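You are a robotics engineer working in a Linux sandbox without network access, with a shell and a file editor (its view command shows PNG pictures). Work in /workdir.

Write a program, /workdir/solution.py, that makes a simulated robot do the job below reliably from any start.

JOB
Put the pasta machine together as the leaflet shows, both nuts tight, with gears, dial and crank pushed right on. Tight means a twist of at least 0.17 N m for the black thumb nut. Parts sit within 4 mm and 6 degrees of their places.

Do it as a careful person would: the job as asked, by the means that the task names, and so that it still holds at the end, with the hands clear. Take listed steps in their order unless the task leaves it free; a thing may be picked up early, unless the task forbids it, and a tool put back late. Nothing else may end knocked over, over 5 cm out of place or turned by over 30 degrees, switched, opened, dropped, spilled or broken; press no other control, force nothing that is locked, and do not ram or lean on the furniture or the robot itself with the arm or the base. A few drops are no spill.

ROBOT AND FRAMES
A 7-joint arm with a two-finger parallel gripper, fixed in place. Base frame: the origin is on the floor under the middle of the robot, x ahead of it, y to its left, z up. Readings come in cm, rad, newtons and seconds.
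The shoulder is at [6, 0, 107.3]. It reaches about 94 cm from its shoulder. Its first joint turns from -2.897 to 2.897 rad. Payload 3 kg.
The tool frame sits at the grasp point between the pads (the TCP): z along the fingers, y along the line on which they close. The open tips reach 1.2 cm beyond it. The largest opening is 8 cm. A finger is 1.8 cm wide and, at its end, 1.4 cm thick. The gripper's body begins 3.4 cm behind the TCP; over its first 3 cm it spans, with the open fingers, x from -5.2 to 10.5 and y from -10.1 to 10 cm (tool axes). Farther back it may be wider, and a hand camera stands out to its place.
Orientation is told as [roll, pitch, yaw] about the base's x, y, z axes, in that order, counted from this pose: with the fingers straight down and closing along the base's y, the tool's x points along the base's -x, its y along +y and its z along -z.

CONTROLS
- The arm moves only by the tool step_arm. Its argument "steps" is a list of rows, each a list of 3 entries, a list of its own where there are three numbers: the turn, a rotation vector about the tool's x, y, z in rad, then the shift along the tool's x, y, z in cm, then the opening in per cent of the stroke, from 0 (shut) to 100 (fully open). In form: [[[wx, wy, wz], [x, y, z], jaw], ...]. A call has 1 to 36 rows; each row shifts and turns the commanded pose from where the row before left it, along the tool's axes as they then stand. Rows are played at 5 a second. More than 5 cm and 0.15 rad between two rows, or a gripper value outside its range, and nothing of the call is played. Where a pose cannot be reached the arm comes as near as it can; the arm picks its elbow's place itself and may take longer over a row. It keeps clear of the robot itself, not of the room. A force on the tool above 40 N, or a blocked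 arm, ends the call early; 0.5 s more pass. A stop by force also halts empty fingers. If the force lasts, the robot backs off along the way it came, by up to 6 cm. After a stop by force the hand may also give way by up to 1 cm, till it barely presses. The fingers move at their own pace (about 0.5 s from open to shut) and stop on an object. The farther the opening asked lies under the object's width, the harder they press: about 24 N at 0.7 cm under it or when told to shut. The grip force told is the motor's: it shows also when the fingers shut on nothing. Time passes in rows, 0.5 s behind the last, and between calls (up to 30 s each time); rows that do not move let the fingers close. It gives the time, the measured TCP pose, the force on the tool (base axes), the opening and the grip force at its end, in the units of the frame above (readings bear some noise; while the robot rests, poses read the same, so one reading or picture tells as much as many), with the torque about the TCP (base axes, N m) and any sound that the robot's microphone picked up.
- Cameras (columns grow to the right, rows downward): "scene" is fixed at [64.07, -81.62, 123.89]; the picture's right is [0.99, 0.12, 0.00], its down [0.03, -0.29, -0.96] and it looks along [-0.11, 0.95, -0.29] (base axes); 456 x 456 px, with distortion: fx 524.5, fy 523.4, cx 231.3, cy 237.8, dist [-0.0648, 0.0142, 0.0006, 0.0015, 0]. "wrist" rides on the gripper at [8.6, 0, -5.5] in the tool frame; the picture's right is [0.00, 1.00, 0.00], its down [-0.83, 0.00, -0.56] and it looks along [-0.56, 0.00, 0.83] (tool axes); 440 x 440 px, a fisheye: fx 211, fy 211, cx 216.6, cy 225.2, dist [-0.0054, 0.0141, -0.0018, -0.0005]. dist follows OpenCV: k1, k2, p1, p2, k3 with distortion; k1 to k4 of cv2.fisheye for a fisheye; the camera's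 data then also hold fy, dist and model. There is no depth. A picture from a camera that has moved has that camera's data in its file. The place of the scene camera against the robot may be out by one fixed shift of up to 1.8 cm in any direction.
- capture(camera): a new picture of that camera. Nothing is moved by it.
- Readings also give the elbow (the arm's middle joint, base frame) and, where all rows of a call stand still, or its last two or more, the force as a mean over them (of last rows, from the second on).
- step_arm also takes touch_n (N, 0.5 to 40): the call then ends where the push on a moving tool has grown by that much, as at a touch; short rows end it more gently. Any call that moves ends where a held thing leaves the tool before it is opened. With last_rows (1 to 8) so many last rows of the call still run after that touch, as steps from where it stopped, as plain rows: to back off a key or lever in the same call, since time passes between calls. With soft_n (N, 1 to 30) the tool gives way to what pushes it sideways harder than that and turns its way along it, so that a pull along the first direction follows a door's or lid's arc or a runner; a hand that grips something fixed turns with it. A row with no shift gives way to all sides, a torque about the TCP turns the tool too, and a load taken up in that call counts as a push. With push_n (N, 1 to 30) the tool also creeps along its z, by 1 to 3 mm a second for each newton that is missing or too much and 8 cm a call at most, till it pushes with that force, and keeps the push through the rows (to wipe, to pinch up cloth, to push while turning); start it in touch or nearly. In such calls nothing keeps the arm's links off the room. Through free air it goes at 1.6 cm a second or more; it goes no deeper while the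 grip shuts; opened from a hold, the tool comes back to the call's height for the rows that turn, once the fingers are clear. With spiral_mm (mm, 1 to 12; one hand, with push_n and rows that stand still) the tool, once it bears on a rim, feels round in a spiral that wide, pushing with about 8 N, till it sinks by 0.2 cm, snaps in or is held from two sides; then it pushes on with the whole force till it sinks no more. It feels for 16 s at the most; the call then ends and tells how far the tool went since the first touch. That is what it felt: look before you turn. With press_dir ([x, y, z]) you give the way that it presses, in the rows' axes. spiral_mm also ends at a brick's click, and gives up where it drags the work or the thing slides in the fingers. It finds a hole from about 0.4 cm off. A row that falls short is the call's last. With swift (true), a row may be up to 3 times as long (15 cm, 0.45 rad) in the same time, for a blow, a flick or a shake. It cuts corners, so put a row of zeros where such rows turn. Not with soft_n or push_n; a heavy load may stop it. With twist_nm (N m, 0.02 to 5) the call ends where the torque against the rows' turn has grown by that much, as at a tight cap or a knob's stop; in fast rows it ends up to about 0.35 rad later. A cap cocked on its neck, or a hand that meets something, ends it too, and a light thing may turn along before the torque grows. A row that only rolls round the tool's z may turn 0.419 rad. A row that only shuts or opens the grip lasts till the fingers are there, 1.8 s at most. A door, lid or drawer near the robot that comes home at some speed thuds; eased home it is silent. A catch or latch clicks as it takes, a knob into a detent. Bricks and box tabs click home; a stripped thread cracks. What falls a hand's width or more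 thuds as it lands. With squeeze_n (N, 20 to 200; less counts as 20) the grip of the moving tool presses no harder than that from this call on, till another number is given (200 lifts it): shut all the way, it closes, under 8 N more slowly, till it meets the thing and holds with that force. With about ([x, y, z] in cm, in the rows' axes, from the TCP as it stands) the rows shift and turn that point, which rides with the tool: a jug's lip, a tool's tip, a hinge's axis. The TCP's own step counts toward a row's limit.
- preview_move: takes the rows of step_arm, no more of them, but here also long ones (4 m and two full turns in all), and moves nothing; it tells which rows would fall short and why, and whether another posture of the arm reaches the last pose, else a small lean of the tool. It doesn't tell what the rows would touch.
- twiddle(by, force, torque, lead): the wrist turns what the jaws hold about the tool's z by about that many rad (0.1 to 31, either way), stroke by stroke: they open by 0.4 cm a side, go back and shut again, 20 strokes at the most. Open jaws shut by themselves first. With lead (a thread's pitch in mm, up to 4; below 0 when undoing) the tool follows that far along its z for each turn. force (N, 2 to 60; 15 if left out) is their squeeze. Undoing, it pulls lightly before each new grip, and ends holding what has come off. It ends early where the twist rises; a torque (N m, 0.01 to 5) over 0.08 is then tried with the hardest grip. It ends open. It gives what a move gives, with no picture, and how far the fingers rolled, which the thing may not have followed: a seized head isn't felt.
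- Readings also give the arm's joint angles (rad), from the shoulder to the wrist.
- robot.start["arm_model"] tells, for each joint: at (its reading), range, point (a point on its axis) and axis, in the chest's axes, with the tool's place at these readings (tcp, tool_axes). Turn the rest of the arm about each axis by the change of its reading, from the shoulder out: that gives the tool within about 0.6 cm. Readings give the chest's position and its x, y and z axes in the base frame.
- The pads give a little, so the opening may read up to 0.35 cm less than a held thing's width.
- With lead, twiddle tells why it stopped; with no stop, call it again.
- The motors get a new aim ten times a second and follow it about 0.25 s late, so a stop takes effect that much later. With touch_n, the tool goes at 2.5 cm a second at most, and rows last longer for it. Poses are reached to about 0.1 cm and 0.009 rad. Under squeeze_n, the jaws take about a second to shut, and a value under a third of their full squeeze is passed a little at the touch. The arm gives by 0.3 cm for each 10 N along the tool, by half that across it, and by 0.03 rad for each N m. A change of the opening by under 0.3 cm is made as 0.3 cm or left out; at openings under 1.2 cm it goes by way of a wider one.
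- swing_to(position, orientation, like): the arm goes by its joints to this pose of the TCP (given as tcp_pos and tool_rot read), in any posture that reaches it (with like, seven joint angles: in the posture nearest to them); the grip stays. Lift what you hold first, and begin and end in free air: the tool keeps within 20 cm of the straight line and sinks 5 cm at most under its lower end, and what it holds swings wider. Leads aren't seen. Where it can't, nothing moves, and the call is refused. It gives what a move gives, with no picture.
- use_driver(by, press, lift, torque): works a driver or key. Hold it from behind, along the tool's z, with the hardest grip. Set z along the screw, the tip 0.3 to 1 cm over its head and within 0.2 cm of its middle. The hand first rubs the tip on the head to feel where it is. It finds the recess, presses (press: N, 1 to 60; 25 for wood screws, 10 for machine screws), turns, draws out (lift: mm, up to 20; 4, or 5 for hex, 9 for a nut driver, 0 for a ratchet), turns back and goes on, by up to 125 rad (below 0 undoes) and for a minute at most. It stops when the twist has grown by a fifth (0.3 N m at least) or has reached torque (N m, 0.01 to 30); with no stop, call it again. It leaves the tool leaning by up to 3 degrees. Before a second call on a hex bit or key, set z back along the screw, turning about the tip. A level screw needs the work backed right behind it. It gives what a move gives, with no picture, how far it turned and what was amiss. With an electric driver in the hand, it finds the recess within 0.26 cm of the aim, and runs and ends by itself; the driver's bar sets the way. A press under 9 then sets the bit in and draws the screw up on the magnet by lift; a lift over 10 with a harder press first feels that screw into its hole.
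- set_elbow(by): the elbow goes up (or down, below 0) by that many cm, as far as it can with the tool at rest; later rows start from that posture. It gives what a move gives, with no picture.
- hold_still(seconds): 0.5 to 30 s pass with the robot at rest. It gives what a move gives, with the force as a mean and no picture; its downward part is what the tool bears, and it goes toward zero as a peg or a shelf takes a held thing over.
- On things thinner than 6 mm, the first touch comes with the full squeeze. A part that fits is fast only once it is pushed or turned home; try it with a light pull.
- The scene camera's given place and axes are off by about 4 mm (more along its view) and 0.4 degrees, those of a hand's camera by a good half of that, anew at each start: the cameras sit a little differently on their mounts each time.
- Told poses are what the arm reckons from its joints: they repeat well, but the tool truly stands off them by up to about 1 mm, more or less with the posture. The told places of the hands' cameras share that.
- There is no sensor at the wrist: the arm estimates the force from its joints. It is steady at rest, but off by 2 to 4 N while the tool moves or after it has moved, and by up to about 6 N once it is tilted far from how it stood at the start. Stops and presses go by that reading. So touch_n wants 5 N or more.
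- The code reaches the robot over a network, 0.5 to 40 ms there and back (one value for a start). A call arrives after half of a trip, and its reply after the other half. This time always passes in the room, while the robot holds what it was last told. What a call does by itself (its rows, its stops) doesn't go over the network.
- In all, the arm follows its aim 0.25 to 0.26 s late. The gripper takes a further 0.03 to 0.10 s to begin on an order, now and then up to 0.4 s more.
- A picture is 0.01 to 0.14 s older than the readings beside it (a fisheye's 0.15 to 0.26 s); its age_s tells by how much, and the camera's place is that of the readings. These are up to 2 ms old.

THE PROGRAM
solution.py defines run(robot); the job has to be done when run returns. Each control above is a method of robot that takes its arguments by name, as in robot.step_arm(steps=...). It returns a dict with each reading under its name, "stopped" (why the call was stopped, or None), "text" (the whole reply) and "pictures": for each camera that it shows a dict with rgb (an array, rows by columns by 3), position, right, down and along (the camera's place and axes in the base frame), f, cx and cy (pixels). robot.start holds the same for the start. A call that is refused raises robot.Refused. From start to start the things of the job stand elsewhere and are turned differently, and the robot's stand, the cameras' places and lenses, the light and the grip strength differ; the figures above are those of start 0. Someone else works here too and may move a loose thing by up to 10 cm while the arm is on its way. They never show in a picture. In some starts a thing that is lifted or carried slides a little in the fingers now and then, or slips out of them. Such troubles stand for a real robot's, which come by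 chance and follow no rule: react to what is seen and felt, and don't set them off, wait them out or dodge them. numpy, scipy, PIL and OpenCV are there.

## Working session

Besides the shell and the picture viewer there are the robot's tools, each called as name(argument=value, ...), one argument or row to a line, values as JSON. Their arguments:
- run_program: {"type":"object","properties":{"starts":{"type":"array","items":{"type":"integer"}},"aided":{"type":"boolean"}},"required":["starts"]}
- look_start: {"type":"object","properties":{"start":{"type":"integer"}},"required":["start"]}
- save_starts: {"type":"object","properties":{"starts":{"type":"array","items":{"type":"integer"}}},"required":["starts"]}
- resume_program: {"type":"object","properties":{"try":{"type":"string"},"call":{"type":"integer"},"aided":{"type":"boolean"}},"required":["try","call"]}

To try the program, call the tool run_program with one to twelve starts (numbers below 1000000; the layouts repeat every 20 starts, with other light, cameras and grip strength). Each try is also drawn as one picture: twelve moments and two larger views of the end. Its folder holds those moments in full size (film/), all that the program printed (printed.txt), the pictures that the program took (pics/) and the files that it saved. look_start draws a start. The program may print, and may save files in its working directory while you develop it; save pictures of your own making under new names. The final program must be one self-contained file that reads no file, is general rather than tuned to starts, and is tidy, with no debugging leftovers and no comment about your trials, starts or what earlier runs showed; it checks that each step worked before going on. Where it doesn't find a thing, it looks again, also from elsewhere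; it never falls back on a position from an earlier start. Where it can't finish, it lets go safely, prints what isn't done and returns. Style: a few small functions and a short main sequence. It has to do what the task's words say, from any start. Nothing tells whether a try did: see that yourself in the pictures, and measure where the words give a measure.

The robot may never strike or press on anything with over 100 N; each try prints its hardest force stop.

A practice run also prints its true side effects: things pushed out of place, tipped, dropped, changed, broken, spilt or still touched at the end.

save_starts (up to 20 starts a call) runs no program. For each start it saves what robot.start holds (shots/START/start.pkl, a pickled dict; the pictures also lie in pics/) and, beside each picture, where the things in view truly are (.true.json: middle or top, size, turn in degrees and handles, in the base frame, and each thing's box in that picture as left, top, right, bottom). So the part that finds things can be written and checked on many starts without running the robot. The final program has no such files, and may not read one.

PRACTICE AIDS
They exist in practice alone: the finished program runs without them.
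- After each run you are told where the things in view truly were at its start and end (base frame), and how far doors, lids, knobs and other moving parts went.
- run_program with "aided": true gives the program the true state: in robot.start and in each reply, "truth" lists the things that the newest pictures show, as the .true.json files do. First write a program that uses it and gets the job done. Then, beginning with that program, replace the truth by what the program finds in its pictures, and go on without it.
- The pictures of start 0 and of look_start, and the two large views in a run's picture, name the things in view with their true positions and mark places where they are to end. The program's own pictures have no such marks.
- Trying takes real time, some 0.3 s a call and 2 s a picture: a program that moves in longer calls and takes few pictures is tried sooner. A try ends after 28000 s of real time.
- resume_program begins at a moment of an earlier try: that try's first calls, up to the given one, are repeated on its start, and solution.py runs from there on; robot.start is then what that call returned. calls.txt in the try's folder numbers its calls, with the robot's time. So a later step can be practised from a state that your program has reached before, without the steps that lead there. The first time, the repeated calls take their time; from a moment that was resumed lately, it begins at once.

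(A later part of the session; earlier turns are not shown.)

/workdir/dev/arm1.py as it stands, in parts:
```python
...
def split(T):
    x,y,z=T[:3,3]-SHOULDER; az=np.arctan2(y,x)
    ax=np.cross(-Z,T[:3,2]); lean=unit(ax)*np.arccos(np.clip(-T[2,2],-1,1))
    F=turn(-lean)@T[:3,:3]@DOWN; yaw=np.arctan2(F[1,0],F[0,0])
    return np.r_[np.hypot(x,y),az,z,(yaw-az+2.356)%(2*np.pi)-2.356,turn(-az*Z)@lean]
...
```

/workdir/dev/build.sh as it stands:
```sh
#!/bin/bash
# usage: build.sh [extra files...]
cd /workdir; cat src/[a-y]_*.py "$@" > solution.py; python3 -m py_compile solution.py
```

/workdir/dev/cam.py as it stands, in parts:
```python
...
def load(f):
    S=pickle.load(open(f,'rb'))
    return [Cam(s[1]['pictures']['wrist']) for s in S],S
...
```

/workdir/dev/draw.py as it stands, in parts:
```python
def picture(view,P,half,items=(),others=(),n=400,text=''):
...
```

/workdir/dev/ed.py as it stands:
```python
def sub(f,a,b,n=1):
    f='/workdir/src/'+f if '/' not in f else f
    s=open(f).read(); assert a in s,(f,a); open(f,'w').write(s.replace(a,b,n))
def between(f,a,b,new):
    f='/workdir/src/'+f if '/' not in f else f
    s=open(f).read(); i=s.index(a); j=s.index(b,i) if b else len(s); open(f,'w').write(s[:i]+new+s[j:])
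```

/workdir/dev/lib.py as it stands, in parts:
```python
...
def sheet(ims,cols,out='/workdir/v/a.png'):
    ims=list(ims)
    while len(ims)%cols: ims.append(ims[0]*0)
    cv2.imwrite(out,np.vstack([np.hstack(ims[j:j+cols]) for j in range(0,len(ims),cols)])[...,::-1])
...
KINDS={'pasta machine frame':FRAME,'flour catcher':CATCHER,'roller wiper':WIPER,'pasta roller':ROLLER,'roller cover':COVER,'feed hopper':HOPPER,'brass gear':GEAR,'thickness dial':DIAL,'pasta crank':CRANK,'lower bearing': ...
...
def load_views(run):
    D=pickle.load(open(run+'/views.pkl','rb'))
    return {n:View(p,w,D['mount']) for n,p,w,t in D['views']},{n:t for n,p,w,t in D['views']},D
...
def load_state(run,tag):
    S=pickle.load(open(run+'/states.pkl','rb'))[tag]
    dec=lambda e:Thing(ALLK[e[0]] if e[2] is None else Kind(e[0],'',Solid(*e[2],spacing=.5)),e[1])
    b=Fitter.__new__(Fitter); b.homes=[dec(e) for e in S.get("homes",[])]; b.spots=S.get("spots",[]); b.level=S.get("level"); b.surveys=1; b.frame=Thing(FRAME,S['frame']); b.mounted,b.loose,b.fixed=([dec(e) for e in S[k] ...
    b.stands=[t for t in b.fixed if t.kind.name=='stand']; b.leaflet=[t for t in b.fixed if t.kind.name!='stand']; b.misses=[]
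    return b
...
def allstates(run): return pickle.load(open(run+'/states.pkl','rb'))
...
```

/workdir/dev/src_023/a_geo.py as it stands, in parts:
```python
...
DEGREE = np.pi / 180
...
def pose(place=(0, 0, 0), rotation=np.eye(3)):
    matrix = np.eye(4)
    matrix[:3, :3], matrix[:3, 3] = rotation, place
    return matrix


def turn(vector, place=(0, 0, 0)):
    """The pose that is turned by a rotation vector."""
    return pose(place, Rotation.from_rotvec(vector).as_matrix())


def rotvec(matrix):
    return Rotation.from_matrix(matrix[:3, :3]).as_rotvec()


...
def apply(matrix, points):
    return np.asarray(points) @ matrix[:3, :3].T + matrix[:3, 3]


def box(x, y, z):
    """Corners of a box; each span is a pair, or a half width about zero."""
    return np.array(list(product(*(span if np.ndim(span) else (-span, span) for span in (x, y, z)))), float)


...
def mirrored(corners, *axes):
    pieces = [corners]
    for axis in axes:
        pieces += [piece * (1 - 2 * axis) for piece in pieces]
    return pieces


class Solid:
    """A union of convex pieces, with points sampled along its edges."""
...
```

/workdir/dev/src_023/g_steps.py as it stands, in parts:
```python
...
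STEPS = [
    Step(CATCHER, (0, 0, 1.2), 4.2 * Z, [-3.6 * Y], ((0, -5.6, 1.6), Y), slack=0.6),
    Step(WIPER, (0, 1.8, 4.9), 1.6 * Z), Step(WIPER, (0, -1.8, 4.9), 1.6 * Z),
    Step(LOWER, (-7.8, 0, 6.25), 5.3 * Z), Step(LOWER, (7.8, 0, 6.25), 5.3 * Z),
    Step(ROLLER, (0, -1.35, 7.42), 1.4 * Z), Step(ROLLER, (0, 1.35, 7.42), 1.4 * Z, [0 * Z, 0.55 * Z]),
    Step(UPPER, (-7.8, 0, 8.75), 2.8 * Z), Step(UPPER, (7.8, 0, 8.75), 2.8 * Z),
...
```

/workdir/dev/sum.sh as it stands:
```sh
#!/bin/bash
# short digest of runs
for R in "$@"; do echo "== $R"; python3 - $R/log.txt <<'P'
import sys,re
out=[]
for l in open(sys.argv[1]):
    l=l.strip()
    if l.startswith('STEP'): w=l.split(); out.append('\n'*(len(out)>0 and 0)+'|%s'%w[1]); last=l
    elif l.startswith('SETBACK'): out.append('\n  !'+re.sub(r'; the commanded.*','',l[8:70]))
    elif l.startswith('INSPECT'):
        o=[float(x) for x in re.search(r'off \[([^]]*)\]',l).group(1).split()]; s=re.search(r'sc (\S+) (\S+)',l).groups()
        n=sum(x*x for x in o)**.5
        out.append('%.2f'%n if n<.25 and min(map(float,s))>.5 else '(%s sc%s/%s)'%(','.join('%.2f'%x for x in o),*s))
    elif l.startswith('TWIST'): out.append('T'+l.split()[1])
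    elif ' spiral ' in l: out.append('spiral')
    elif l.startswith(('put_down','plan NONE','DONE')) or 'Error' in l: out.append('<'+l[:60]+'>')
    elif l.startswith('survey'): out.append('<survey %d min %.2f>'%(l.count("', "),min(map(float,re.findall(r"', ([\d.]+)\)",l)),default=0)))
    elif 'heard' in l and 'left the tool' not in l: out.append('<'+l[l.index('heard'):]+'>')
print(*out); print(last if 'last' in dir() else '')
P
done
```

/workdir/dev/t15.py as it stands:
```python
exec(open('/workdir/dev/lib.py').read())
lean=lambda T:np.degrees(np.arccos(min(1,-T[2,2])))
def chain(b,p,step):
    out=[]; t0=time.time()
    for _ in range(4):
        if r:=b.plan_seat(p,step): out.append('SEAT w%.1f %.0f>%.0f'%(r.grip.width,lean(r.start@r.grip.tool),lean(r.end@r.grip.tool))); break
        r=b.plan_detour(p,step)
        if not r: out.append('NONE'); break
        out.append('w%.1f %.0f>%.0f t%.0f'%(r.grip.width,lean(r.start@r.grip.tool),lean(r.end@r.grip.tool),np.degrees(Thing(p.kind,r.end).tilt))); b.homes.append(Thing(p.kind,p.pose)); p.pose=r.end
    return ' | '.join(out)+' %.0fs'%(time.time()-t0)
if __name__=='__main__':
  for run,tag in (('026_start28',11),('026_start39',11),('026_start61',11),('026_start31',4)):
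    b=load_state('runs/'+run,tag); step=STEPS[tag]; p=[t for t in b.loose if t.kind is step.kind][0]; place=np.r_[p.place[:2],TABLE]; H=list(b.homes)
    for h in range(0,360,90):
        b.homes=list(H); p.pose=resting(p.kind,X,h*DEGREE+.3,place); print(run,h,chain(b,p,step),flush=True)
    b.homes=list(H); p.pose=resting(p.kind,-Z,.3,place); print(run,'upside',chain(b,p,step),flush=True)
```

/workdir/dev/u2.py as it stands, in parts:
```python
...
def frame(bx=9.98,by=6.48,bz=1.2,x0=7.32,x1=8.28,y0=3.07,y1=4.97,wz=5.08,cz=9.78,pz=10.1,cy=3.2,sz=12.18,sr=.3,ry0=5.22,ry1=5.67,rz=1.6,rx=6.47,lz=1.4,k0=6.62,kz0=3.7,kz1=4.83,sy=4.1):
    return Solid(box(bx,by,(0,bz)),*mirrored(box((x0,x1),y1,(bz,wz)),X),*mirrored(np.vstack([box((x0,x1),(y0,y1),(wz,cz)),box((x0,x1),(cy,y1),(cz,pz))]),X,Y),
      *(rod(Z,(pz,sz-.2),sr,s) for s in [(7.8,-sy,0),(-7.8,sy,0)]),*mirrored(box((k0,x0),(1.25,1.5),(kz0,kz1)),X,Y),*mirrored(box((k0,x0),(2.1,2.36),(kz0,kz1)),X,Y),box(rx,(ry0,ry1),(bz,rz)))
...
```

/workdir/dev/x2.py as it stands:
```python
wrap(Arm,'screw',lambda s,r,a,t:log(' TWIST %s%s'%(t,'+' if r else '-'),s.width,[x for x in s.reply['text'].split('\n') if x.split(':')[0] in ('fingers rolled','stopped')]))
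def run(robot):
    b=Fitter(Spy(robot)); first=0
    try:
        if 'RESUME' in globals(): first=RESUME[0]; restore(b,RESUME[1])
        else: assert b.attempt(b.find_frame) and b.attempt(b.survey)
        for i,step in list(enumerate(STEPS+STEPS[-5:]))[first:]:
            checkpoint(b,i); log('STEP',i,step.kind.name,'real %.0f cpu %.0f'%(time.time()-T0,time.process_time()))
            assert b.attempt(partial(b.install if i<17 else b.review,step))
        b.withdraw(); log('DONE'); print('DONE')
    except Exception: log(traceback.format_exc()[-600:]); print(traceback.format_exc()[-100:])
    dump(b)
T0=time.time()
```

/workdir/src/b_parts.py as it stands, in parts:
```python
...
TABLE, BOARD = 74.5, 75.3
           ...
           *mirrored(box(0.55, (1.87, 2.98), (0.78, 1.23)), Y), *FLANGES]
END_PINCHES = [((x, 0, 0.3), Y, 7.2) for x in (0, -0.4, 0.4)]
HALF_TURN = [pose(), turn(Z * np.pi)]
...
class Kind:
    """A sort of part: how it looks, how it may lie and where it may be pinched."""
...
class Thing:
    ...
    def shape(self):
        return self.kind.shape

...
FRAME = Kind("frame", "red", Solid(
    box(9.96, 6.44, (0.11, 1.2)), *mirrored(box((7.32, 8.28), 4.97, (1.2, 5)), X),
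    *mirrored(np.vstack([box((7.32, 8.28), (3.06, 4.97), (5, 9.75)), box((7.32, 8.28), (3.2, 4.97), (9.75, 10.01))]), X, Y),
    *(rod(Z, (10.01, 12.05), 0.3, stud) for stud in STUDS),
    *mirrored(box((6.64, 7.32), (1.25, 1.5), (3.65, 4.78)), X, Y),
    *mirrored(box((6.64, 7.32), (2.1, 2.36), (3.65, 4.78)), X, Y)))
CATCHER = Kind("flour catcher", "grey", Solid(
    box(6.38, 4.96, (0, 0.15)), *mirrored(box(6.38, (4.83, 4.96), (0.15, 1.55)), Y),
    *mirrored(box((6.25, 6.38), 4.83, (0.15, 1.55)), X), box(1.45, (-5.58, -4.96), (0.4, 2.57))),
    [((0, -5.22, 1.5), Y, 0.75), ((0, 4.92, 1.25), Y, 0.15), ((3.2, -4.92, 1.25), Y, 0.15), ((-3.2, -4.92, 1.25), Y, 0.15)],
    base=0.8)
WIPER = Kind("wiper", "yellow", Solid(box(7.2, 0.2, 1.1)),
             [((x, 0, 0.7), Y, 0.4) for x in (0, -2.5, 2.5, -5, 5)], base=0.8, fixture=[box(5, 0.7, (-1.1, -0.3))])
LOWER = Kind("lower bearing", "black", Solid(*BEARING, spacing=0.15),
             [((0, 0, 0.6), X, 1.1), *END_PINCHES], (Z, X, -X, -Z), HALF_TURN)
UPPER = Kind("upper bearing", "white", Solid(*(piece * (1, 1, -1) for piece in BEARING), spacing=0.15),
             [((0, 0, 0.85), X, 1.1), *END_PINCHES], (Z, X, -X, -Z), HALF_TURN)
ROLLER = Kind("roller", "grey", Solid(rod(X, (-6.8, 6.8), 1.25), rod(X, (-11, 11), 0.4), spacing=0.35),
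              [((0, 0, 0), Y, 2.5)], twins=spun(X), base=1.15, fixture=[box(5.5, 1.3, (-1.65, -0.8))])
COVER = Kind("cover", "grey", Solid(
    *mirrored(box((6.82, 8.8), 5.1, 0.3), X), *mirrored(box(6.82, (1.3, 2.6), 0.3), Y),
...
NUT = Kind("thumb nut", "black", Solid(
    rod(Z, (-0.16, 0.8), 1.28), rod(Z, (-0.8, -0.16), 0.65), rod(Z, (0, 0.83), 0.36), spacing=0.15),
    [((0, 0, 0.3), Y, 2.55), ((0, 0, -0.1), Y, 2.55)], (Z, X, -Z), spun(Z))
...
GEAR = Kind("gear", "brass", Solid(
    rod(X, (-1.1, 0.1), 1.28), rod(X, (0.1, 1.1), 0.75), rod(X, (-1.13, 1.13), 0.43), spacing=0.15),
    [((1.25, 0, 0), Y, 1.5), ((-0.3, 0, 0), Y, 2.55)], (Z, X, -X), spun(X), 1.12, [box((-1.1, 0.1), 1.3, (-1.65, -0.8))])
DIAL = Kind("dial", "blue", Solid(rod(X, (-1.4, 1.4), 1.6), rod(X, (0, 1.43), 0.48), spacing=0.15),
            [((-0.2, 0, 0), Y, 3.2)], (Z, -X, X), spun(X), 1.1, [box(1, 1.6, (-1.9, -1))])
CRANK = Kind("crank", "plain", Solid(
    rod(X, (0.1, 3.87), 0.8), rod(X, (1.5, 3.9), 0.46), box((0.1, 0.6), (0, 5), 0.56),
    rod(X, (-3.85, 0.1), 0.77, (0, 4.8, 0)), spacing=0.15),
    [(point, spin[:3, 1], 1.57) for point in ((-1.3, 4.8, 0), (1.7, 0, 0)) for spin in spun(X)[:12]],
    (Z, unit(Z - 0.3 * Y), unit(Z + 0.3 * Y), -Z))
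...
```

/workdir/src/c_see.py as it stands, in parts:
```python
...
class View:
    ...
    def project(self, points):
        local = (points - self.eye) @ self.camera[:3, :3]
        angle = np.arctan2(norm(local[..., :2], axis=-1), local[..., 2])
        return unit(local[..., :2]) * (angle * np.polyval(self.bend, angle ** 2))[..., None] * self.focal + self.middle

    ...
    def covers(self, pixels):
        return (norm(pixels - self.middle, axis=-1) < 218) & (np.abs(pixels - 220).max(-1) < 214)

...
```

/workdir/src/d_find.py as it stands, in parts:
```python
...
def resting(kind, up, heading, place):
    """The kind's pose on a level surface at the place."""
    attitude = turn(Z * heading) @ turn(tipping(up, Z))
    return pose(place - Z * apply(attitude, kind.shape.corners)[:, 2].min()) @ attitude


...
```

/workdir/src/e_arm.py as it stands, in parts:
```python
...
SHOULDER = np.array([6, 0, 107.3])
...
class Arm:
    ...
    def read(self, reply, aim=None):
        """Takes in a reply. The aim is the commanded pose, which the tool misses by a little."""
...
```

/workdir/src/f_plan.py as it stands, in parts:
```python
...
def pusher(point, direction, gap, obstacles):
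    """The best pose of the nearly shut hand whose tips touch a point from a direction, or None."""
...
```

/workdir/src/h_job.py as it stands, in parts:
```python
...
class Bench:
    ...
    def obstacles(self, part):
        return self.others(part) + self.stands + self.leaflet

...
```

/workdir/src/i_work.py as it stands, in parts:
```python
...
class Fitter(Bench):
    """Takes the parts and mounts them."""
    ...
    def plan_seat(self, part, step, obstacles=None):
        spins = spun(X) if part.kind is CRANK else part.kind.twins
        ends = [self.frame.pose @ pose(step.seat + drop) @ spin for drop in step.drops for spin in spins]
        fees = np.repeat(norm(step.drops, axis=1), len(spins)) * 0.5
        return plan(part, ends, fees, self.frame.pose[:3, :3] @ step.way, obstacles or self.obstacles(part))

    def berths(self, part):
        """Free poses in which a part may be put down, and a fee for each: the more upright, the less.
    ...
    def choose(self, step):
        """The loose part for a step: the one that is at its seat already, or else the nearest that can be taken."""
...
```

```bash
cd /workdir; cat > dev/t21.py <<'P'
exec(open('/workdir/dev/t15.py').read().split("if __name__")[0])
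import warnings,json; warnings.simplefilter('ignore')
def layout(n):
    T={}
    for f in glob.glob('/workdir/shots/%d/pics/*.true.json'%n):
        d=json.load(open(f)); d=d if isinstance(d,list) else d.get('things',d)
        for t in d: T[(t['name'],tuple(np.round(t['centre'])))]=t
    things=[]
    for t in T.values():
        k=KINDS[t['name']]; yaw=t['yaw']+{ROLLER:90,GEAR:180,DIAL:180,CRANK:90}.get(k,0)
        P=turn(Z*yaw*DEGREE,t['centre'])@pose({FRAME:(0,0,-6.1),CATCHER:(0,.3,-1.3),CRANK:(0,-2.4,0)}.get(k,(0,0,0)))
        if k in (LOWER,UPPER) and t['tilt']>45: P=resting(k,X,yaw*DEGREE,np.r_[t['centre'][:2],TABLE])
        things.append(Thing(k,P))
    b=Fitter.__new__(Fitter); b.frame=[t for t in things if t.kind is FRAME][0]; b.loose=[t for t in things if t is not b.frame]
    if b.frame.pose[:3,1]@(b.frame.place-SHOULDER)<0: b.frame.pose=b.frame.pose@turn(Z*np.pi)
    b.mounted,b.leaflet,b.homes,b.misses,b.tours=[],[],[],[],1
    b.stands=[Thing(Kind("stand","",Solid(*p.kind.fixture)),p.pose) for p in b.loose if p.kind.fixture]
    b.spots=[apply(b.frame.pose,(x,y,0))*(1,1,0)+TABLE*Z for x,y in ((0,-14),(-8,-15),(8,-15),(-17,-5),(17,-5))]
    return b
if __name__=='__main__':
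  for n in map(int,sys.argv[1:]):
    b=layout(n); out=[]
    for i,step in enumerate(STEPS):
        if step.kind is NUT: b.mounted.append(Thing(NUT,b.frame.pose@pose(step.seat))); continue
        p=b.choose(step); rng=norm((p.place-SHOULDER)[:2]); P0=p.pose; c=chain(b,p,step)
        if '|' in c or 'SEAT' not in c or rng>77: out.append('%d(r%.0f):%s;'%(i,rng,c))
        r=b.plan_seat(p,step); b.homes.append(Thing(p.kind,P0))
        p.pose=r.end if r else b.frame.pose@pose(step.seat)
        if step.shove:
            t=pusher(apply(b.frame.pose,np.add(step.seat,step.shove[0])),b.frame.pose[:3,:3]@step.shove[1],step.gap,[t for t in b.obstacles(p) if t.kind is not p.kind])
            if t is None: out.append('%d:NOPUSH'%i)
        p.pose[:3,3]=apply(b.frame.pose,step.seat); b.loose.remove(p); b.mounted.append(p)
    print(n,*out,flush=True)
P
(timeout 570 python3 dev/t21.py 0 2 4 6 8 10 12 14 16 18 > dev/o1.txt 2>&1 &  timeout 570 python3 dev/t21.py 13 1 3 5 7 9 11 15 17 19 > dev/o2.txt 2>&1; wait); cat dev/o1.txt dev/o2.txt | cut -c1-420
```

```text
0 2(r78):SEAT w0.4 0>0 0s; 6(r78):SEAT w2.5 0>30 1s; 7(r81):SEAT w1.1 15>15 0s; 8(r63):w7.2 15>15 t0 | SEAT w1.1 0>0 5s;
2
4
6 0(r80):SEAT w0.1 0>0 0s; 2(r78):SEAT w0.4 0>0 0s; 5(r80):SEAT w2.5 15>21 0s; 6(r85):NONE 0s; 7(r79):SEAT w1.1 15>15 0s; 12(r81):SEAT w0.3 15>15 0s;
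8 2(r79):SEAT w0.4 0>0 0s; 4(r81):SEAT w1.1 15>15 0s; 6(r77):SEAT w2.5 0>30 1s;
10 4(r50):NONE 0s;
12
14
16
18 6(r78):SEAT w2.5 0>30 1s;
13 0(r79):SEAT w0.8 0>0 0s; 2(r81):SEAT w0.4 15>15 0s; 6(r80):SEAT w2.5 15>30 1s; 8(r87):SEAT w1.1 45>45 0s; 12(r78):SEAT w4.8 0>0 0s;
1
3 6(r82):SEAT w2.5 15>30 0s;
5 6(r80):SEAT w2.5 15>30 1s; 12(r80):SEAT w4.8 15>15 0s;
7 0(r80):SEAT w0.8 15>15 0s; 2(r80):SEAT w0.4 0>0 0s; 5(r79):SEAT w2.5 15>21 1s; 6(r84):SEAT w2.5 15>30 0s; 12(r80):SEAT w4.8 15>15 0s;
9 2(r79):SEAT w0.4 0>0 0s;
11 4(r39):w7.2 0>0 t90 | w7.2 45>30 t15 | SEAT w1.1 15>0 4s;
15 2(r77):SEAT w0.4 0>0 0s; 4(r71):w7.2 45>30 t15 | SEAT w1.1 15>0 1s; 8(r81):SEAT w1.1 15>15 1s;
17 2(r77):SEAT w0.4 0>0 0s;
19
```

```bash
cd /workdir; cat > dev/t22.py <<'P'
exec(open('/workdir/dev/t21.py').read().split("if __name__")[0])
run='runs/026_start28'; V,T,D=load_views(run); b=load_state(run,0); S=allstates(run)
ims=[]
st=[t for t in b.stands if t.shape.radius>5.6][:2]
for n in sorted(V):
    if S[5]['call']<n<S[7]['call']:
        v=V[n]
        for s in st[:1]:
            if v.covers(v.project(s.place)) and norm(v.eye-s.place)<32: ims.append(picture(v,s.place,9,[(s.shape,s.pose)],[],400,str(n)))
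sheet(ims[:8],4)
b=layout(10)
for t in b.loose:
    if t.kind in (LOWER,UPPER,WIPER): print(t.kind.name,(inv(b.frame.pose)@t.pose)[:3,3],ang if 0 else np.degrees(rotvec(inv(b.frame.pose)@t.pose)).round())
P
python3 dev/t22.py
```

```text
Traceback (most recent call last):
  File "/workdir/dev/t22.py", line 1, in <module>
    exec(open('/workdir/dev/t21.py').read().split("if __name__")[0])
    ~~~~^^^^^^^^^^^^^^^^^^^^^^^^^^^^^^^^^^^^^^^^^^^^^^^^^^^^^^^^^^^^
  File "<string>", line 1
    exec(open('/workdir/dev/t15.py').read().split("
                                                  ^
SyntaxError: unterminated string literal (detected at line 1)
```

```bash
cd /workdir; sed -i "1s/.*/exec(open('\/workdir\/dev\/t21.py').read().rsplit('if __name__',1)[0])/" dev/t22.py; python3 dev/t22.py
```

```text
lower bearing [-27.245 -24.59    0.82 ] [-121.  -13. -121.]
upper bearing [-20.549 -10.941   2.   ] [ 0.  0. 16.]
wiper [-28.569   0.964   1.9  ] [ 0.  0. 20.]
lower bearing [-41.612   0.205   2.   ] [  -0.   -0. -163.]
upper bearing [-18.075  -1.612   2.   ] [ 0.  0. 87.]
wiper [-30.353   5.658   1.9  ] [ 0.  0. 20.]
```

View /workdir/v/a.png

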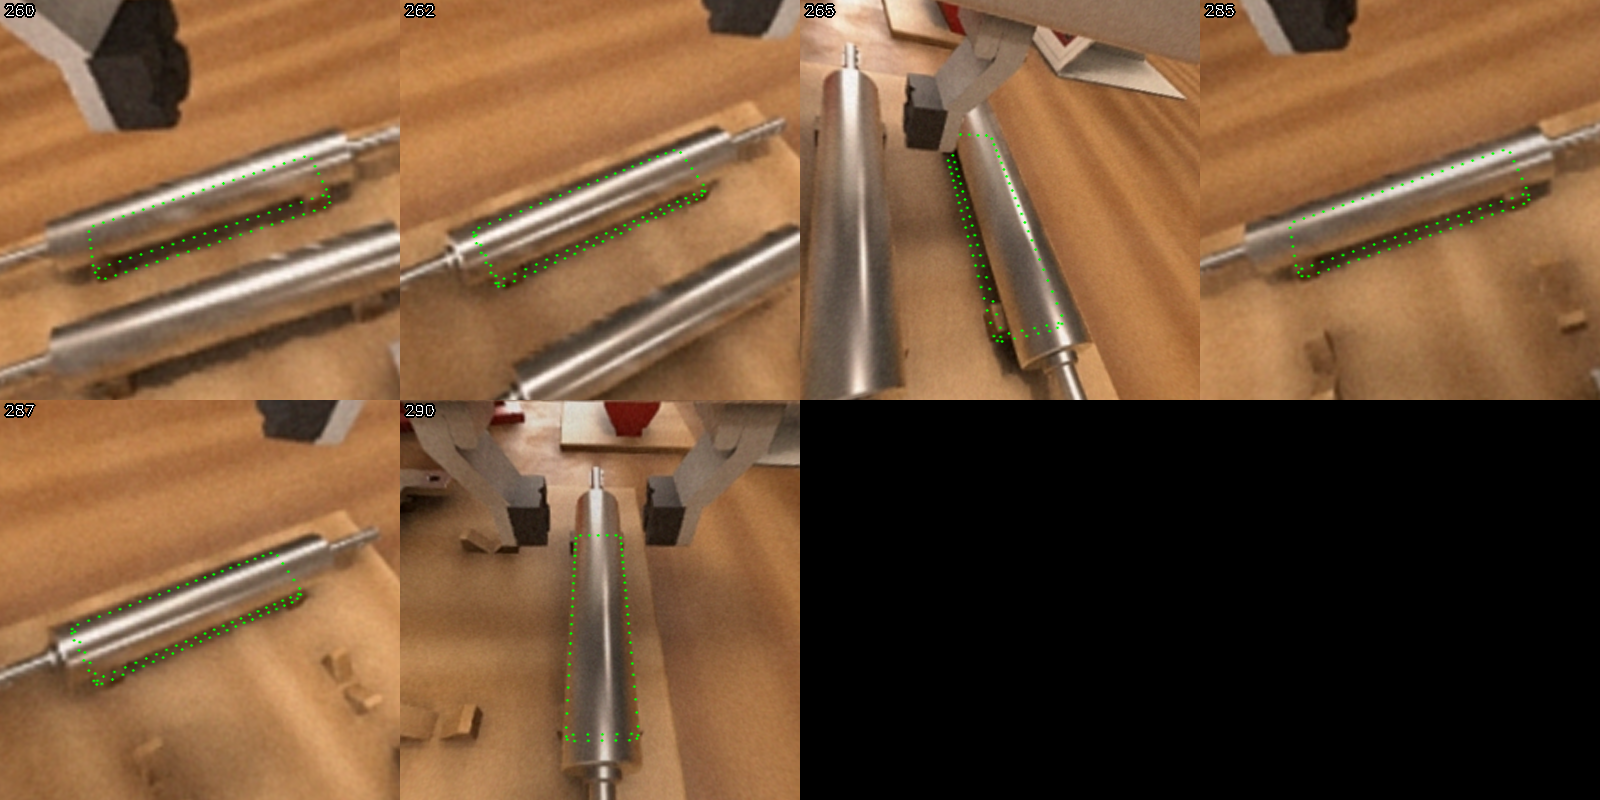

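```bash
cd /workdir; python3 - <<'P'
exec(open('/workdir/dev/ed.py').read())
sub('b_parts.py','base=1.15, fixture=[box(5.5, 1.3, (-1.65, -0.8))])','base=1.15,\n              fixture=mirrored(box((4.2, 5.6), 1.4, (-1.65, -0.7)), X))')
P
python3 dev/t21.py 6; cat > dev/t22.py <<'P'
exec(open('/workdir/dev/t21.py').read().rsplit('if __name__',1)[0])
b=layout(10); p=[t for t in b.loose if t.kind is LOWER][0]; print(p.pose,p.bottom,b.frame.pose)
e,f=b.berths(p); print(len(e),np.unique(f.round(1),return_counts=True)); why(p,e,3*Z,b.obstacles(p),b.frame.pose)
P
python3 dev/t22.py | cut -c1-500
```

```text
6 0(r80):SEAT w0.1 0>0 0s; 2(r78):SEAT w0.4 0>0 0s; 5(r80):SEAT w2.5 15>0 0s; 6(r85):SEAT w2.5 21>47 0s; 7(r79):SEAT w1.1 15>15 0s; 12(r81):SEAT w0.3 15>15 0s;
[[ 0.    -0.799  0.602  7.1  ]
 [ 0.    -0.602 -0.799 49.5  ]
 [ 1.     0.     0.    75.32 ]
 [ 0.     0.     0.     1.   ]] 74.5 [[ 0.423  0.906  0.    40.9  ]
 [-0.906  0.423  0.    35.2  ]
 [ 0.     0.     1.    74.5  ]
 [ 0.     0.     0.     1.   ]]
300 (array([0.5, 0.8, 3.6, 3.9]), array([ 36,  72,  64, 128]))
    take g164 l[0 0] c[-1  0] einf -1.15 dial; g167 l[0 0] c[1 0] e0.0 -1.15 dial; g236 l[0 0] c[1 0] e0.0 -1.15 dial; g239 l[0 0] c[-1  0] einf -1.15 dial; g308 l[0 0] c[-1  0] einf -1.36 dial; g311 l[0 0] c[1 0] e0.0 -1.36 dial; g380 l[0 0] c[1 0] e0.0 -0.80 dial; g383 l[0 0] c[-1  0] einf -0.80 dial
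    leave g64 l[0 0] c[-1  0] einf 0.94 frame; g64 l[0 0] c[-1  0] e0.1 1.00 cover; g64 l[0 0] c[ 0 -1] e0.0 1.00 cover; g64 l[0 0] c[ 0 -1] e0.0 1.00 cover; g64 l[0 0] c[1 0] e0.0 0.90 frame; g64 l[0 0] c[1 0] e0.0 1.00 cover; g64 l[0 0] c[0 1] e0.0 1.00 cover; g64 l[0 0] c[0 1] e0.0 1.00 cover
```

```bash
cd /workdir; python3 - <<'P'
exec(open('/workdir/dev/ed.py').read())
sub('b_parts.py','END_PINCHES = [((x, 0, 0.3), Y, 7.2) for x in (0, -0.4, 0.4)]','EDGE_PINCHES = [((0, 0, 0), Z, 2.46), *(((x, 0, 0.3), Y, 7.2) for x in (0, -0.4, 0.4))]')
sub('b_parts.py','*END_PINCHES','*EDGE_PINCHES',2)
P
python3 dev/t21.py 10; dev/build.sh dev/draw.py dev/hooks.py dev/x2.py
```

```text
10 4(r50):w2.5 0>0 t90 | w7.2 45>30 t15 | SEAT w1.1 15>0 5s;
```

run_program(
  starts=[26,28,30,31,33,61],
  aided=true,
)

```text
start 26: the program ran to its end; ended at 1602 s after 583 calls; force stops 0; side effects: none; picture: runs/029_start26/film.png
truly, at the start (base frame, cm): pasta machine frame middle [52.6, 38.1, 80.6], turned -62.0 degrees; lower bearing middle [37.5, 57.7, 76.5], turned 168.0 degrees; upper bearing middle [31.5, 75.1, 76.5], turned 169.0 degrees; roller wiper middle [40.3, 65.1, 76.4], turned -45.0 degrees; pasta roller middle [82.7, 21.3, 76.9], turned -133.0 degrees; brass gear middle [65.1, 14.1, 76.9], turned 132.0 degrees; lower bearing middle [29.5, 44.6, 76.5], turned -112.0 degrees; upper bearing middle [14.4, 57.9, 76.4], turned 88.0 degrees; roller wiper middle [43.8, 68.6, 76.4], turned -45.0 degrees; pasta roller middle [87.0, 25.5, 76.9], turned -133.0 degrees; brass gear middle [69.4, 9.9, 76.9], turned 132.0 degrees; thickness dial middle [23.1, 55.4, 77.2], turned 130.0 degrees; pasta crank middle [28.3, 63.5, 76.9], turned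 -135.0 degrees; roller cover middle [75.3, 16.7, 76.4], turned -45.0 degrees; feed hopper middle [73.9, 44.2, 77.2], turned -45.0 degrees; flour catcher middle [62.2, 55.9, 76.6], turned -45.0 degrees
truly, at the end (base frame, cm): pasta machine frame middle [52.5, 38.0, 80.6], turned -63.0 degrees; lower bearing middle [49.0, 45.0, 80.7], turned -63.0 degrees; upper bearing middle [49.0, 45.0, 83.2], turned 117.0 degrees; pasta roller middle [51.4, 37.3, 81.9], turned -153.0 degrees; brass gear middle [58.2, 30.1, 81.9], turned -153.0 degrees; lower bearing middle [56.2, 31.1, 80.7], turned 117.0 degrees; upper bearing middle [56.2, 31.1, 83.2], turned -63.0 degrees; pasta roller middle [53.8, 38.6, 81.9], turned -153.0 degrees; brass gear middle [55.8, 28.8, 81.9], turned 27.0 degrees; thickness dial middle [49.2, 47.6, 82.0], turned 28.0 degrees; pasta crank middle [45.6, 48.8, 79.4], turned 154.0 degrees; roller cover middle [52.6, 38.0, 84.8], turned -63.0 degrees; feed hopper middle [52.6, 38.0, 86.2], turned -63.0 degrees; flour catcher middle [52.3, 37.9, 77.0], turned -63.0 degrees; black thumb nut middle [52.5, 29.2, 85.8], turned 152.0 degrees; black thumb nut middle [52.6, 46.9, 85.8], turned -137.0 degrees
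Setback: the wiper is not seated
Setback: the crank is not seated
DONE

start 28: the program ran to its end; ended at 1763 s after 626 calls; force stops 0; side effects: none; picture: runs/029_start28/film.png
truly, at the start (base frame, cm): pasta machine frame middle [45.7, 39.3, 80.6], turned -30.0 degrees; lower bearing middle [25.8, 78.9, 76.5], turned 113.0 degrees; upper bearing middle [27.1, 63.0, 76.5], turned -47.0 degrees; roller wiper middle [31.6, 69.9, 76.4], turned -47.0 degrees; pasta roller middle [74.2, 22.7, 76.9], turned -136.0 degrees; brass gear middle [56.3, 16.3, 76.9], turned 129.0 degrees; lower bearing middle [23.9, 52.5, 76.5], turned -47.0 degrees; upper bearing middle [10.3, 64.1, 76.5], turned 123.0 degrees; roller wiper middle [35.3, 73.3, 76.4], turned -47.0 degrees; pasta roller middle [78.7, 26.8, 76.9], turned -136.0 degrees; brass gear middle [60.4, 11.9, 76.9], turned 129.0 degrees; thickness dial middle [14.0, 61.0, 77.2], turned 133.0 degrees; pasta crank middle [19.6, 68.8, 76.9], turned -137.0 degrees; roller cover middle [66.6, 18.5, 76.4], turned -47.0 degrees; feed hopper middle [63.3, 47.7, 77.2], turned -45.0 degrees; flour catcher middle [51.6, 59.4, 76.6], turned -45.0 degrees
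truly, at the end (base frame, cm): pasta machine frame middle [45.2, 39.0, 80.6], turned -29.0 degrees; lower bearing middle [38.5, 42.8, 80.7], turned 150.0 degrees; upper bearing middle [38.5, 42.8, 83.2], turned 151.0 degrees; pasta roller middle [44.7, 37.8, 81.9], turned -120.0 degrees; brass gear middle [54.3, 35.5, 81.9], turned -119.0 degrees; lower bearing middle [52.1, 35.1, 80.7], turned -29.0 degrees; upper bearing middle [52.1, 35.1, 83.2], turned -29.0 degrees; roller wiper middle [44.4, 37.4, 79.4], turned -29.0 degrees; pasta roller middle [46.0, 40.2, 81.9], turned -119.0 degrees; brass gear middle [53.0, 33.1, 81.9], turned 60.0 degrees; thickness dial middle [37.2, 45.1, 81.9], turned 61.0 degrees; pasta crank middle [33.9, 43.9, 79.4], turned 170.0 degrees; roller cover middle [45.3, 38.9, 84.8], turned -29.0 degrees; feed hopper middle [45.2, 39.0, 86.2], turned -29.0 degrees; flour catcher middle [45.1, 38.7, 77.0], turned -29.0 degrees; black thumb nut middle [50.0, 31.6, 85.8], turned 88.0 degrees
Setback: the lower bearing has moved
DONE

start 30: the program ran to its end; ended at 1865 s after 633 calls; force stops 0; side effects: none; picture: runs/029_start30/film.png
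truly, at the start (base frame, cm): pasta machine frame middle [40.9, 35.2, 80.6], turned -65.0 degrees; lower bearing middle [7.1, 49.5, 75.3], turned 127.0 degrees; upper bearing middle [22.3, 49.2, 76.5], turned -49.0 degrees; roller wiper middle [29.7, 61.5, 76.4], turned -45.0 degrees; pasta roller middle [73.5, 15.9, 76.9], turned -138.0 degrees; brass gear middle [55.4, 10.1, 76.9], turned 128.0 degrees; lower bearing middle [23.5, 73.0, 76.5], turned 132.0 degrees; upper bearing middle [31.8, 50.9, 76.5], turned 22.0 degrees; roller wiper middle [33.2, 65.1, 76.4], turned -45.0 degrees; pasta roller middle [78.1, 19.8, 76.9], turned -138.0 degrees; brass gear middle [59.4, 5.5, 76.9], turned 128.0 degrees; thickness dial middle [12.5, 51.9, 77.2], turned 132.0 degrees; pasta crank middle [17.7, 60.0, 76.9], turned -135.0 degrees; roller cover middle [65.8, 11.9, 76.4], turned -49.0 degrees; feed hopper middle [63.3, 40.7, 77.2], turned -45.0 degrees; flour catcher middle [51.6, 52.3, 76.6], turned -45.0 degrees
truly, at the end (base frame, cm): pasta machine frame middle [40.8, 35.1, 80.6], turned -64.0 degrees; lower bearing middle [44.2, 28.1, 80.7], turned -64.0 degrees; upper bearing middle [44.2, 28.0, 83.2], turned -64.0 degrees; roller wiper middle [42.4, 35.9, 79.4], turned -64.0 degrees; pasta roller middle [39.7, 34.4, 81.9], turned -154.0 degrees; lower bearing middle [37.4, 42.1, 80.7], turned 115.0 degrees; upper bearing middle [37.4, 42.1, 83.2], turned 115.0 degrees; roller wiper middle [39.2, 34.3, 79.4], turned -64.0 degrees; pasta roller middle [42.0, 35.6, 81.9], turned -154.0 degrees; thickness dial middle [37.6, 44.6, 81.9], turned 27.0 degrees; pasta crank middle [34.1, 45.5, 79.4], turned 63.0 degrees; roller cover middle [40.8, 35.2, 84.8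], turned -64.0 degrees; feed hopper middle [40.7, 35.2, 86.2], turned -65.0 degrees; flour catcher middle [40.5, 35.0, 77.0], turned -64.0 degrees; black thumb nut middle [41.1, 43.9, 85.8], turned -59.0 degrees; black thumb nut middle [40.5, 26.3, 85.8], turned -6.0 degrees
Setback: the thumb nut does not sit in the fingers as it should
DONE

start 31: the program ran to its end; ended at 1987 s after 708 calls; force stops 0; side effects: none; picture: runs/029_start31/film.png
truly, at the start (base frame, cm): pasta machine frame middle [34.3, 32.9, 80.6], turned -62.0 degrees; lower bearing middle [16.4, 47.0, 76.5], turned 46.0 degrees; upper bearing middle [19.0, 52.9, 76.5], turned 41.0 degrees; roller wiper middle [23.8, 62.5, 76.4], turned -47.0 degrees; pasta roller middle [71.2, 13.7, 76.9], turned -159.0 degrees; brass gear middle [52.2, 14.9, 76.9], turned 106.0 degrees; lower bearing middle [16.0, 38.0, 75.3], turned 59.0 degrees; upper bearing middle [14.0, 69.9, 76.5], turned -175.0 degrees; roller wiper middle [27.4, 65.9, 76.4], turned -47.0 degrees; pasta roller middle [76.9, 15.6, 76.9], turned -159.0 degrees; brass gear middle [54.2, 9.3, 76.9], turned 106.0 degrees; thickness dial middle [6.2, 53.5, 77.2], turned 127.0 degrees; pasta crank middle [11.7, 61.4, 76.9], turned -137.0 degrees; roller cover middle [62.5, 12.8, 76.4], turned -71.0 degrees; feed hopper middle [56.2, 40.7, 77.2], turned -45.0 degrees; flour catcher middle [44.5, 52.3, 76.6], turned -45.0 degrees
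truly, at the end (base frame, cm): pasta machine frame middle [34.4, 32.9, 80.6], turned -63.0 degrees; lower bearing middle [30.8, 39.9, 80.7], turned 117.0 degrees; upper bearing middle [30.8, 39.8, 83.2], turned -63.0 degrees; pasta roller middle [33.3, 32.2, 81.9], turned -153.0 degrees; lower bearing middle [38.0, 26.0, 80.7], turned -63.0 degrees; upper bearing middle [38.0, 26.0, 83.2], turned -63.0 degrees; roller wiper middle [32.8, 32.1, 79.4], turned -63.0 degrees; pasta roller middle [35.6, 33.5, 81.9], turned -153.0 degrees; thickness dial middle [31.0, 42.4, 81.9], turned 28.0 degrees; pasta crank middle [27.7, 43.3, 79.4], turned 170.0 degrees; roller cover middle [34.4, 32.9, 84.8], turned -63.0 degrees; feed hopper middle [34.4, 32.9, 86.2], turned -63.0 degrees; flour catcher middle [34.0, 32.7, 77.0], turned -63.0 degrees; black thumb nut middle [34.3, 24.1, 85.8], turned 174.0 degrees; black thumb nut middle [34.4, 41.7, 85.8], turned -152.0 degrees; first pasta machine board middle [16.9, 58.8, 75.5], turned -47.0 degrees
Setback: the lower bearing can't be gripped as it lies
Setback: the gear is not seated
DONE

start 33: the program ran to its end; ended at 1632 s after 578 calls; force stops 0; side effects: none; picture: runs/029_start33/film.png
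truly, at the start (base frame, cm): pasta machine frame middle [65.3, 5.9, 80.6], turned -92.0 degrees; lower bearing middle [54.4, 30.2, 76.5], turned -90.0 degrees; upper bearing middle [51.7, 25.6, 76.4], turned 97.0 degrees; roller wiper middle [75.1, 33.9, 76.4], turned -90.0 degrees; pasta roller middle [73.7, -30.8, 76.9], turned -180.0 degrees; brass gear middle [56.4, -23.0, 76.9], turned 85.0 degrees; lower bearing middle [66.9, 28.3, 76.5], turned 88.0 degrees; upper bearing middle [81.3, 44.0, 76.5], turned 88.0 degrees; roller wiper middle [80.1, 33.9, 76.4], turned -90.0 degrees; pasta roller middle [79.7, -30.9, 76.9], turned -180.0 degrees; brass gear middle [56.3, -29.0, 76.9], turned 85.0 degrees; thickness dial middle [56.1, 39.1, 77.2], turned 85.0 degrees; pasta crank middle [65.5, 41.2, 76.9], turned -180.0 degrees; roller cover middle [65.3, -28.6, 76.4], turned -91.0 degrees; feed hopper middle [83.5, -6.0, 77.2], turned -90.0 degrees; flour catcher middle [83.5, 10.5, 76.6], turned -90.0 degrees
truly, at the end (base frame, cm): pasta machine frame middle [65.0, 5.7, 80.6], turned -93.0 degrees; lower bearing middle [64.6, -2.2, 80.7], turned -93.0 degrees; upper bearing middle [65.5, 13.4, 83.2], turned 86.0 degrees; pasta roller middle [63.7, 5.6, 81.9], turned 176.0 degrees; brass gear middle [65.9, -3.9, 81.9], turned 177.0 degrees; lower bearing middle [65.5, 13.4, 80.7], turned -94.0 degrees; upper bearing middle [64.6, -2.2, 83.2], turned -93.0 degrees; roller wiper middle [63.3, 5.8, 79.4], turned -93.0 degrees; pasta roller middle [66.4, 5.5, 81.9], turned 177.0 degrees; brass gear middle [63.1, -3.9, 81.9], turned -4.0 degrees; thickness dial middle [66.9, 15.6, 81.9], turned -3.0 degrees; pasta crank middle [64.5, 18.0, 79.4], turned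 101.0 degrees; roller cover middle [65.1, 5.6, 84.8], turned -93.0 degrees; feed hopper middle [65.1, 5.6, 86.2], turned -94.0 degrees; flour catcher middle [64.8, 5.7, 77.0], turned -93.0 degrees; black thumb nut middle [60.5, -1.9, 85.8], turned 133.0 degrees
Setback: something is in the way
Setback: something is in the way
DONE

start 61: the program ran to its end; ended at 1653 s after 587 calls; force stops 0; side effects: none; picture: runs/029_start61/film.png
truly, at the start (base frame, cm): pasta machine frame middle [38.0, -26.2, 80.6], turned -147.0 degrees; lower bearing middle [70.9, -2.6, 76.5], turned -39.0 degrees; upper bearing middle [58.2, -8.7, 76.5], turned -131.0 degrees; roller wiper middle [65.6, -12.4, 76.4], turned -131.0 degrees; pasta roller middle [19.4, -54.4, 76.9], turned 138.0 degrees; brass gear middle [11.9, -37.0, 76.9], turned 43.0 degrees; lower bearing middle [59.2, 9.4, 76.5], turned 105.0 degrees; upper bearing middle [54.6, -12.8, 76.5], turned -131.0 degrees; roller wiper middle [69.4, -15.7, 76.4], turned -131.0 degrees; pasta roller middle [23.7, -58.6, 76.9], turned 138.0 degrees; brass gear middle [7.7, -41.3, 76.9], turned 43.0 degrees; thickness dial middle [54.8, 4.1, 77.2], turned 47.0 degrees; pasta crank middle [63.2, -0.6, 76.9], turned 139.0 degrees; roller cover middle [14.6, -47.1, 76.4], turned -134.0 degrees; feed hopper middle [44.2, -45.6, 77.2], turned -135.0 degrees; flour catcher middle [55.9, -34.0, 76.6], turned -135.0 degrees
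truly, at the end (base frame, cm): pasta machine frame middle [37.9, -26.2, 80.6], turned -147.0 degrees; lower bearing middle [44.5, -21.9, 80.7], turned 33.0 degrees; upper bearing middle [31.3, -30.5, 83.2], turned 33.0 degrees; pasta roller middle [37.1, -25.1, 81.9], turned 123.0 degrees; brass gear middle [30.7, -32.5, 81.9], turned 123.0 degrees; lower bearing middle [31.4, -30.5, 80.7], turned 33.0 degrees; upper bearing middle [44.5, -21.9, 83.2], turned 33.0 degrees; pasta roller middle [38.6, -27.4, 81.9], turned 123.0 degrees; brass gear middle [29.1, -30.4, 81.9], turned 123.0 degrees; thickness dial middle [47.1, -21.9, 81.9], turned -56.0 degrees; pasta crank middle [47.5, -18.3, 79.4], turned 43.0 degrees; roller cover middle [37.9, -26.3, 84.8], turned -147.0 degrees; feed hopper middle [37.9, -26.2, 86.2], turned -147.0 degrees; flour catcher middle [37.8, -25.9, 77.0], turned -147.0 degrees; black thumb nut middle [46.7, -25.3, 85.8], turned 165.0 degrees; black thumb nut middle [29.2, -27.0, 85.8], turned 18.0 degrees
DONE
```

```bash
cd /workdir; dev/sum.sh runs/029* | sed 's/\(<plan NONE [a-z ]*> \)\+/<pN> /g' | cut -c1-700
```

```text
== runs/029_start26
<survey 17 min 0.65> |0 (-0.11,-3.37,0.04 sc0.59/0.79) 0.12 |1 spiral 0.09 |2 spiral (1.00,0.03,-0.24 sc0.53/0.76) 
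  !the wiper is not seated (0.98,0.03,-0.24 sc0.54/0.75) (0.98,0.04,-0.23 sc0.58/0.77) spiral 0.12 |3 spiral 0.10 |4 spiral 0.09 |5 0.11 |6 0.07 |7 0.09 |8 0.06 |9 0.05 |10 spiral (0.03,-0.08,0.65 sc0.78/0.73) T0.2- T0.2- T0.2- T0.2+ T0.3+ 0.06 |11 (-0.05,-0.02,0.65 sc0.83/0.81) T0.2- T0.2- T0.2- T0.2+ T0.3+ 0.06 |12 0.07 |13 0.14 |14 0.13 |15 0.12 |16 (0.13,0.00,-0.21 sc0.39/0.72) 
  !the crank is not seated (0.17,0.00,-0.15 sc0.45/0.73) |17 0.08 |18 (0.06,0.03,-0.29 sc0.55/0.65) |19 (0.13,-0.10,0.27 sc0.54/0.62) |20 0.12 |21 (0.15,-0.04,-0.18 sc0.43/0.76) <DONE>
STEP 21 crank real 2066 cpu 282
== runs/029_start28
<survey 17 min 0.74> |0 (-0.08,-3.54,0.01 sc0.72/0.86) 0.13 |1 0.09 |2 spiral spiral 0.11 |3 
  !the lower bearing has moved spiral 0.06 |4 spiral 0.08 |5 0.15 |6 0.06 |7 0.13 |8 0.04 |9 spiral 0.11 |10 <pN> (0.01,0.03,0.63 sc0.73/0.86) T0.2- T0.2- T0.2- T0.2+ T0.3+ 0.03 |11 <pN> <put_down [25.92 43.87 75.78] up [1. 0. 0.]> <pN> <put_down [25.92 43.87 75.78] up [1. 0. 0.]> <pN> <put_down [25.92 43.87 75.78] up [1. 0. 0.]> (0.02,0.02,0.60 sc0.77/0.81) T0.2- T0.2- T0.2- T0.2+ T0.3+ 0.05 |12 spiral 0.12 |13 0.20 |14 0.12 |15 0.12 |16 (-0.32,0.09,-0.12 sc0.81/0.74) 0.18 |17 0.08 |18 0.12 |19 0.00 |20 0.18 |21 0.18 <DONE>
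STEP 21 crank real 2313 cpu 270
== runs/029_start30
<survey 17 min 0.64> |0 (-0.00,-3.55,0.28 sc0.68/0.85) (-0.03,-0.01,0.28 sc0.68/0.81) |1 0.11 |2 0.10 |3 <pN> spiral 0.08 |4 <pN> <put_down [46.38 13.71 75.9 ] up [-0.26  0.    0.97]> 0.09 |5 0.13 |6 0.10 |7 0.10 |8 0.01 |9 spiral 0.06 |10 <pN> 
  !the thumb nut does not sit in the fingers as it should <put_down [67.98 -2.39 75.99] up [-0.11  0.06  0.99]> <pN> (-0.02,-0.02,0.61 sc0.83/0.76) T0.2- T0.2- T0.2- T0.2+ T0.3- 0.03 |11 <pN> (-0.06,-0.01,0.66 sc0.68/0.84) T0.2- T0.2- T0.2- T0.2+ T0.3+ 0.05 |12 spiral spiral spiral 0.18 |13 (-0.18,0.11,-0.25 sc0.66/0.79) |14 (1.06,-0.04,0.10 sc0.71/0.64) (-0.22,-0.01,0.15 sc0.65/0.74) |15 0.19 |16 (0.11,-0.07,-0.32 sc0.54/0.67) 0.22 |17 0.13 |18 0.14 |19 (0.20,-0.03,0.17 sc0.56/0.79) |20 0.12 |21 0.12 <DONE>
STEP 21 crank real 2454 cpu 327
== runs/029_start31
<survey 17 min 0.83> |0 (0.03,-3.55,0.29 sc0.73/0.93) 0.24 |1 spiral 0.17 |2 spiral 0.05 |3 <pN> 0.09 |4 <pN> <put_down [60.64 28.09 75.32] up [-1.  0.  0.]> <pN> <put_down [44.39  7.84 75.32] up [-1.  0.  0.]> <pN> <put_down [53.64 27.09 75.32] up [-1.  0.  0.]> <pN> <put_down [38.39 14.09 75.9 ] up [0.26 0.   0.97]> 
  !the lower bearing can't be gripped as it lies 0.07 |5 0.13 |6 0.10 |7 0.03 |8 0.04 |9 0.01 |10 (0.03,-0.03,0.57 sc0.80/0.84) T0.2- T0.2- T0.2- T0.2+ T0.3+ 0.03 |11 (-0.04,-0.00,0.56 sc0.82/0.89) T0.2- T0.2- T0.2- T0.2+ T0.3+ 0.07 |12 0.07 |13 0.05 |14 (1.48,0.02,-0.04 sc0.62/0.89) (0.97,-0.03,-0.03 sc0.74/0.87) (0.94,-0.05,-0.04 sc0.75/0.90) (0.95,-0.05,-0.02 sc0.73/0.89) 
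  !the gear is not seated (1.00,-0.07,0.01 sc0.79/0.87) (1.00,-0.07,0.03 sc0.80/0.84) (0.99,-0.05,0.04 sc0.81/0.86) 0.11 |15 0.11 |16 0.17 0.16 |17 0.03 |18 0.05 |19 0.18 |20 0.14 |21 0.14 <DONE>
STEP 21 crank real 2476 cpu 367
== runs/029_start33
<survey 17 min 0.82> |0 (-0.13,-3.63,-0.27 sc0.73/0.83) 0.17 |1 0.13 |2 0.05 |3 0.07 |4 spiral 
  !something is in the way 
  !something is in the way <put_down [66.8  28.32 76.58] up [-0.  0.  1.]> 0.05 |5 0.14 |6 0.01 |7 <pN> 0.06 |8 0.04 |9 0.05 |10 (0.02,-0.03,0.58 sc0.83/0.82) T0.2- T0.2- T0.2- T0.2+ T0.3+ 0.07 |11 (-0.04,-0.00,0.58 sc0.83/0.89) T0.2- T0.2- T0.2- T0.2+ T0.3+ 0.09 |12 spiral 0.04 |13 0.17 |14 (-0.10,-0.24,0.01 sc0.73/0.80) |15 0.13 |16 (-0.28,0.08,-0.15 sc0.80/0.89) 0.13 |17 0.08 |18 0.08 |19 (0.11,-0.13,-0.20 sc0.68/0.84) |20 <pN> 0.13 |21 0.16 <DONE>
STEP 21 crank real 2157 cpu 263
== runs/029_start61
<survey 17 min 0.75> |0 (-0.06,-3.56,0.11 sc0.72/0.91) 0.09 |1 0.09 |2 0.14 |3 spiral 0.08 |4 0.04 |5 0.05 |6 0.06 |7 spiral 0.07 |8 0.05 |9 0.07 |10 <pN> spiral (0.02,-0.01,0.52 sc0.71/0.89) T0.2- T0.2- T0.2- T0.2+ T0.3+ 0.08 |11 <pN> <put_down [50.49 -3.71 75.78] up [1. 0. 0.]> (-0.03,-0.06,0.57 sc0.83/0.91) T0.2- T0.2- T0.2- T0.2+ T0.3+ 0.09 |12 0.03 |13 0.15 |14 (1.46,-0.03,-0.19 sc0.75/0.89) (0.96,-0.05,0.03 sc0.71/0.90) 0.13 |15 0.09 |16 (-0.32,0.02,-0.13 sc0.89/0.78) 0.14 |17 0.02 |18 0.09 |19 0.12 |20 0.09 |21 0.16 <DONE>
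STEP 21 crank real 2062 cpu 221
```

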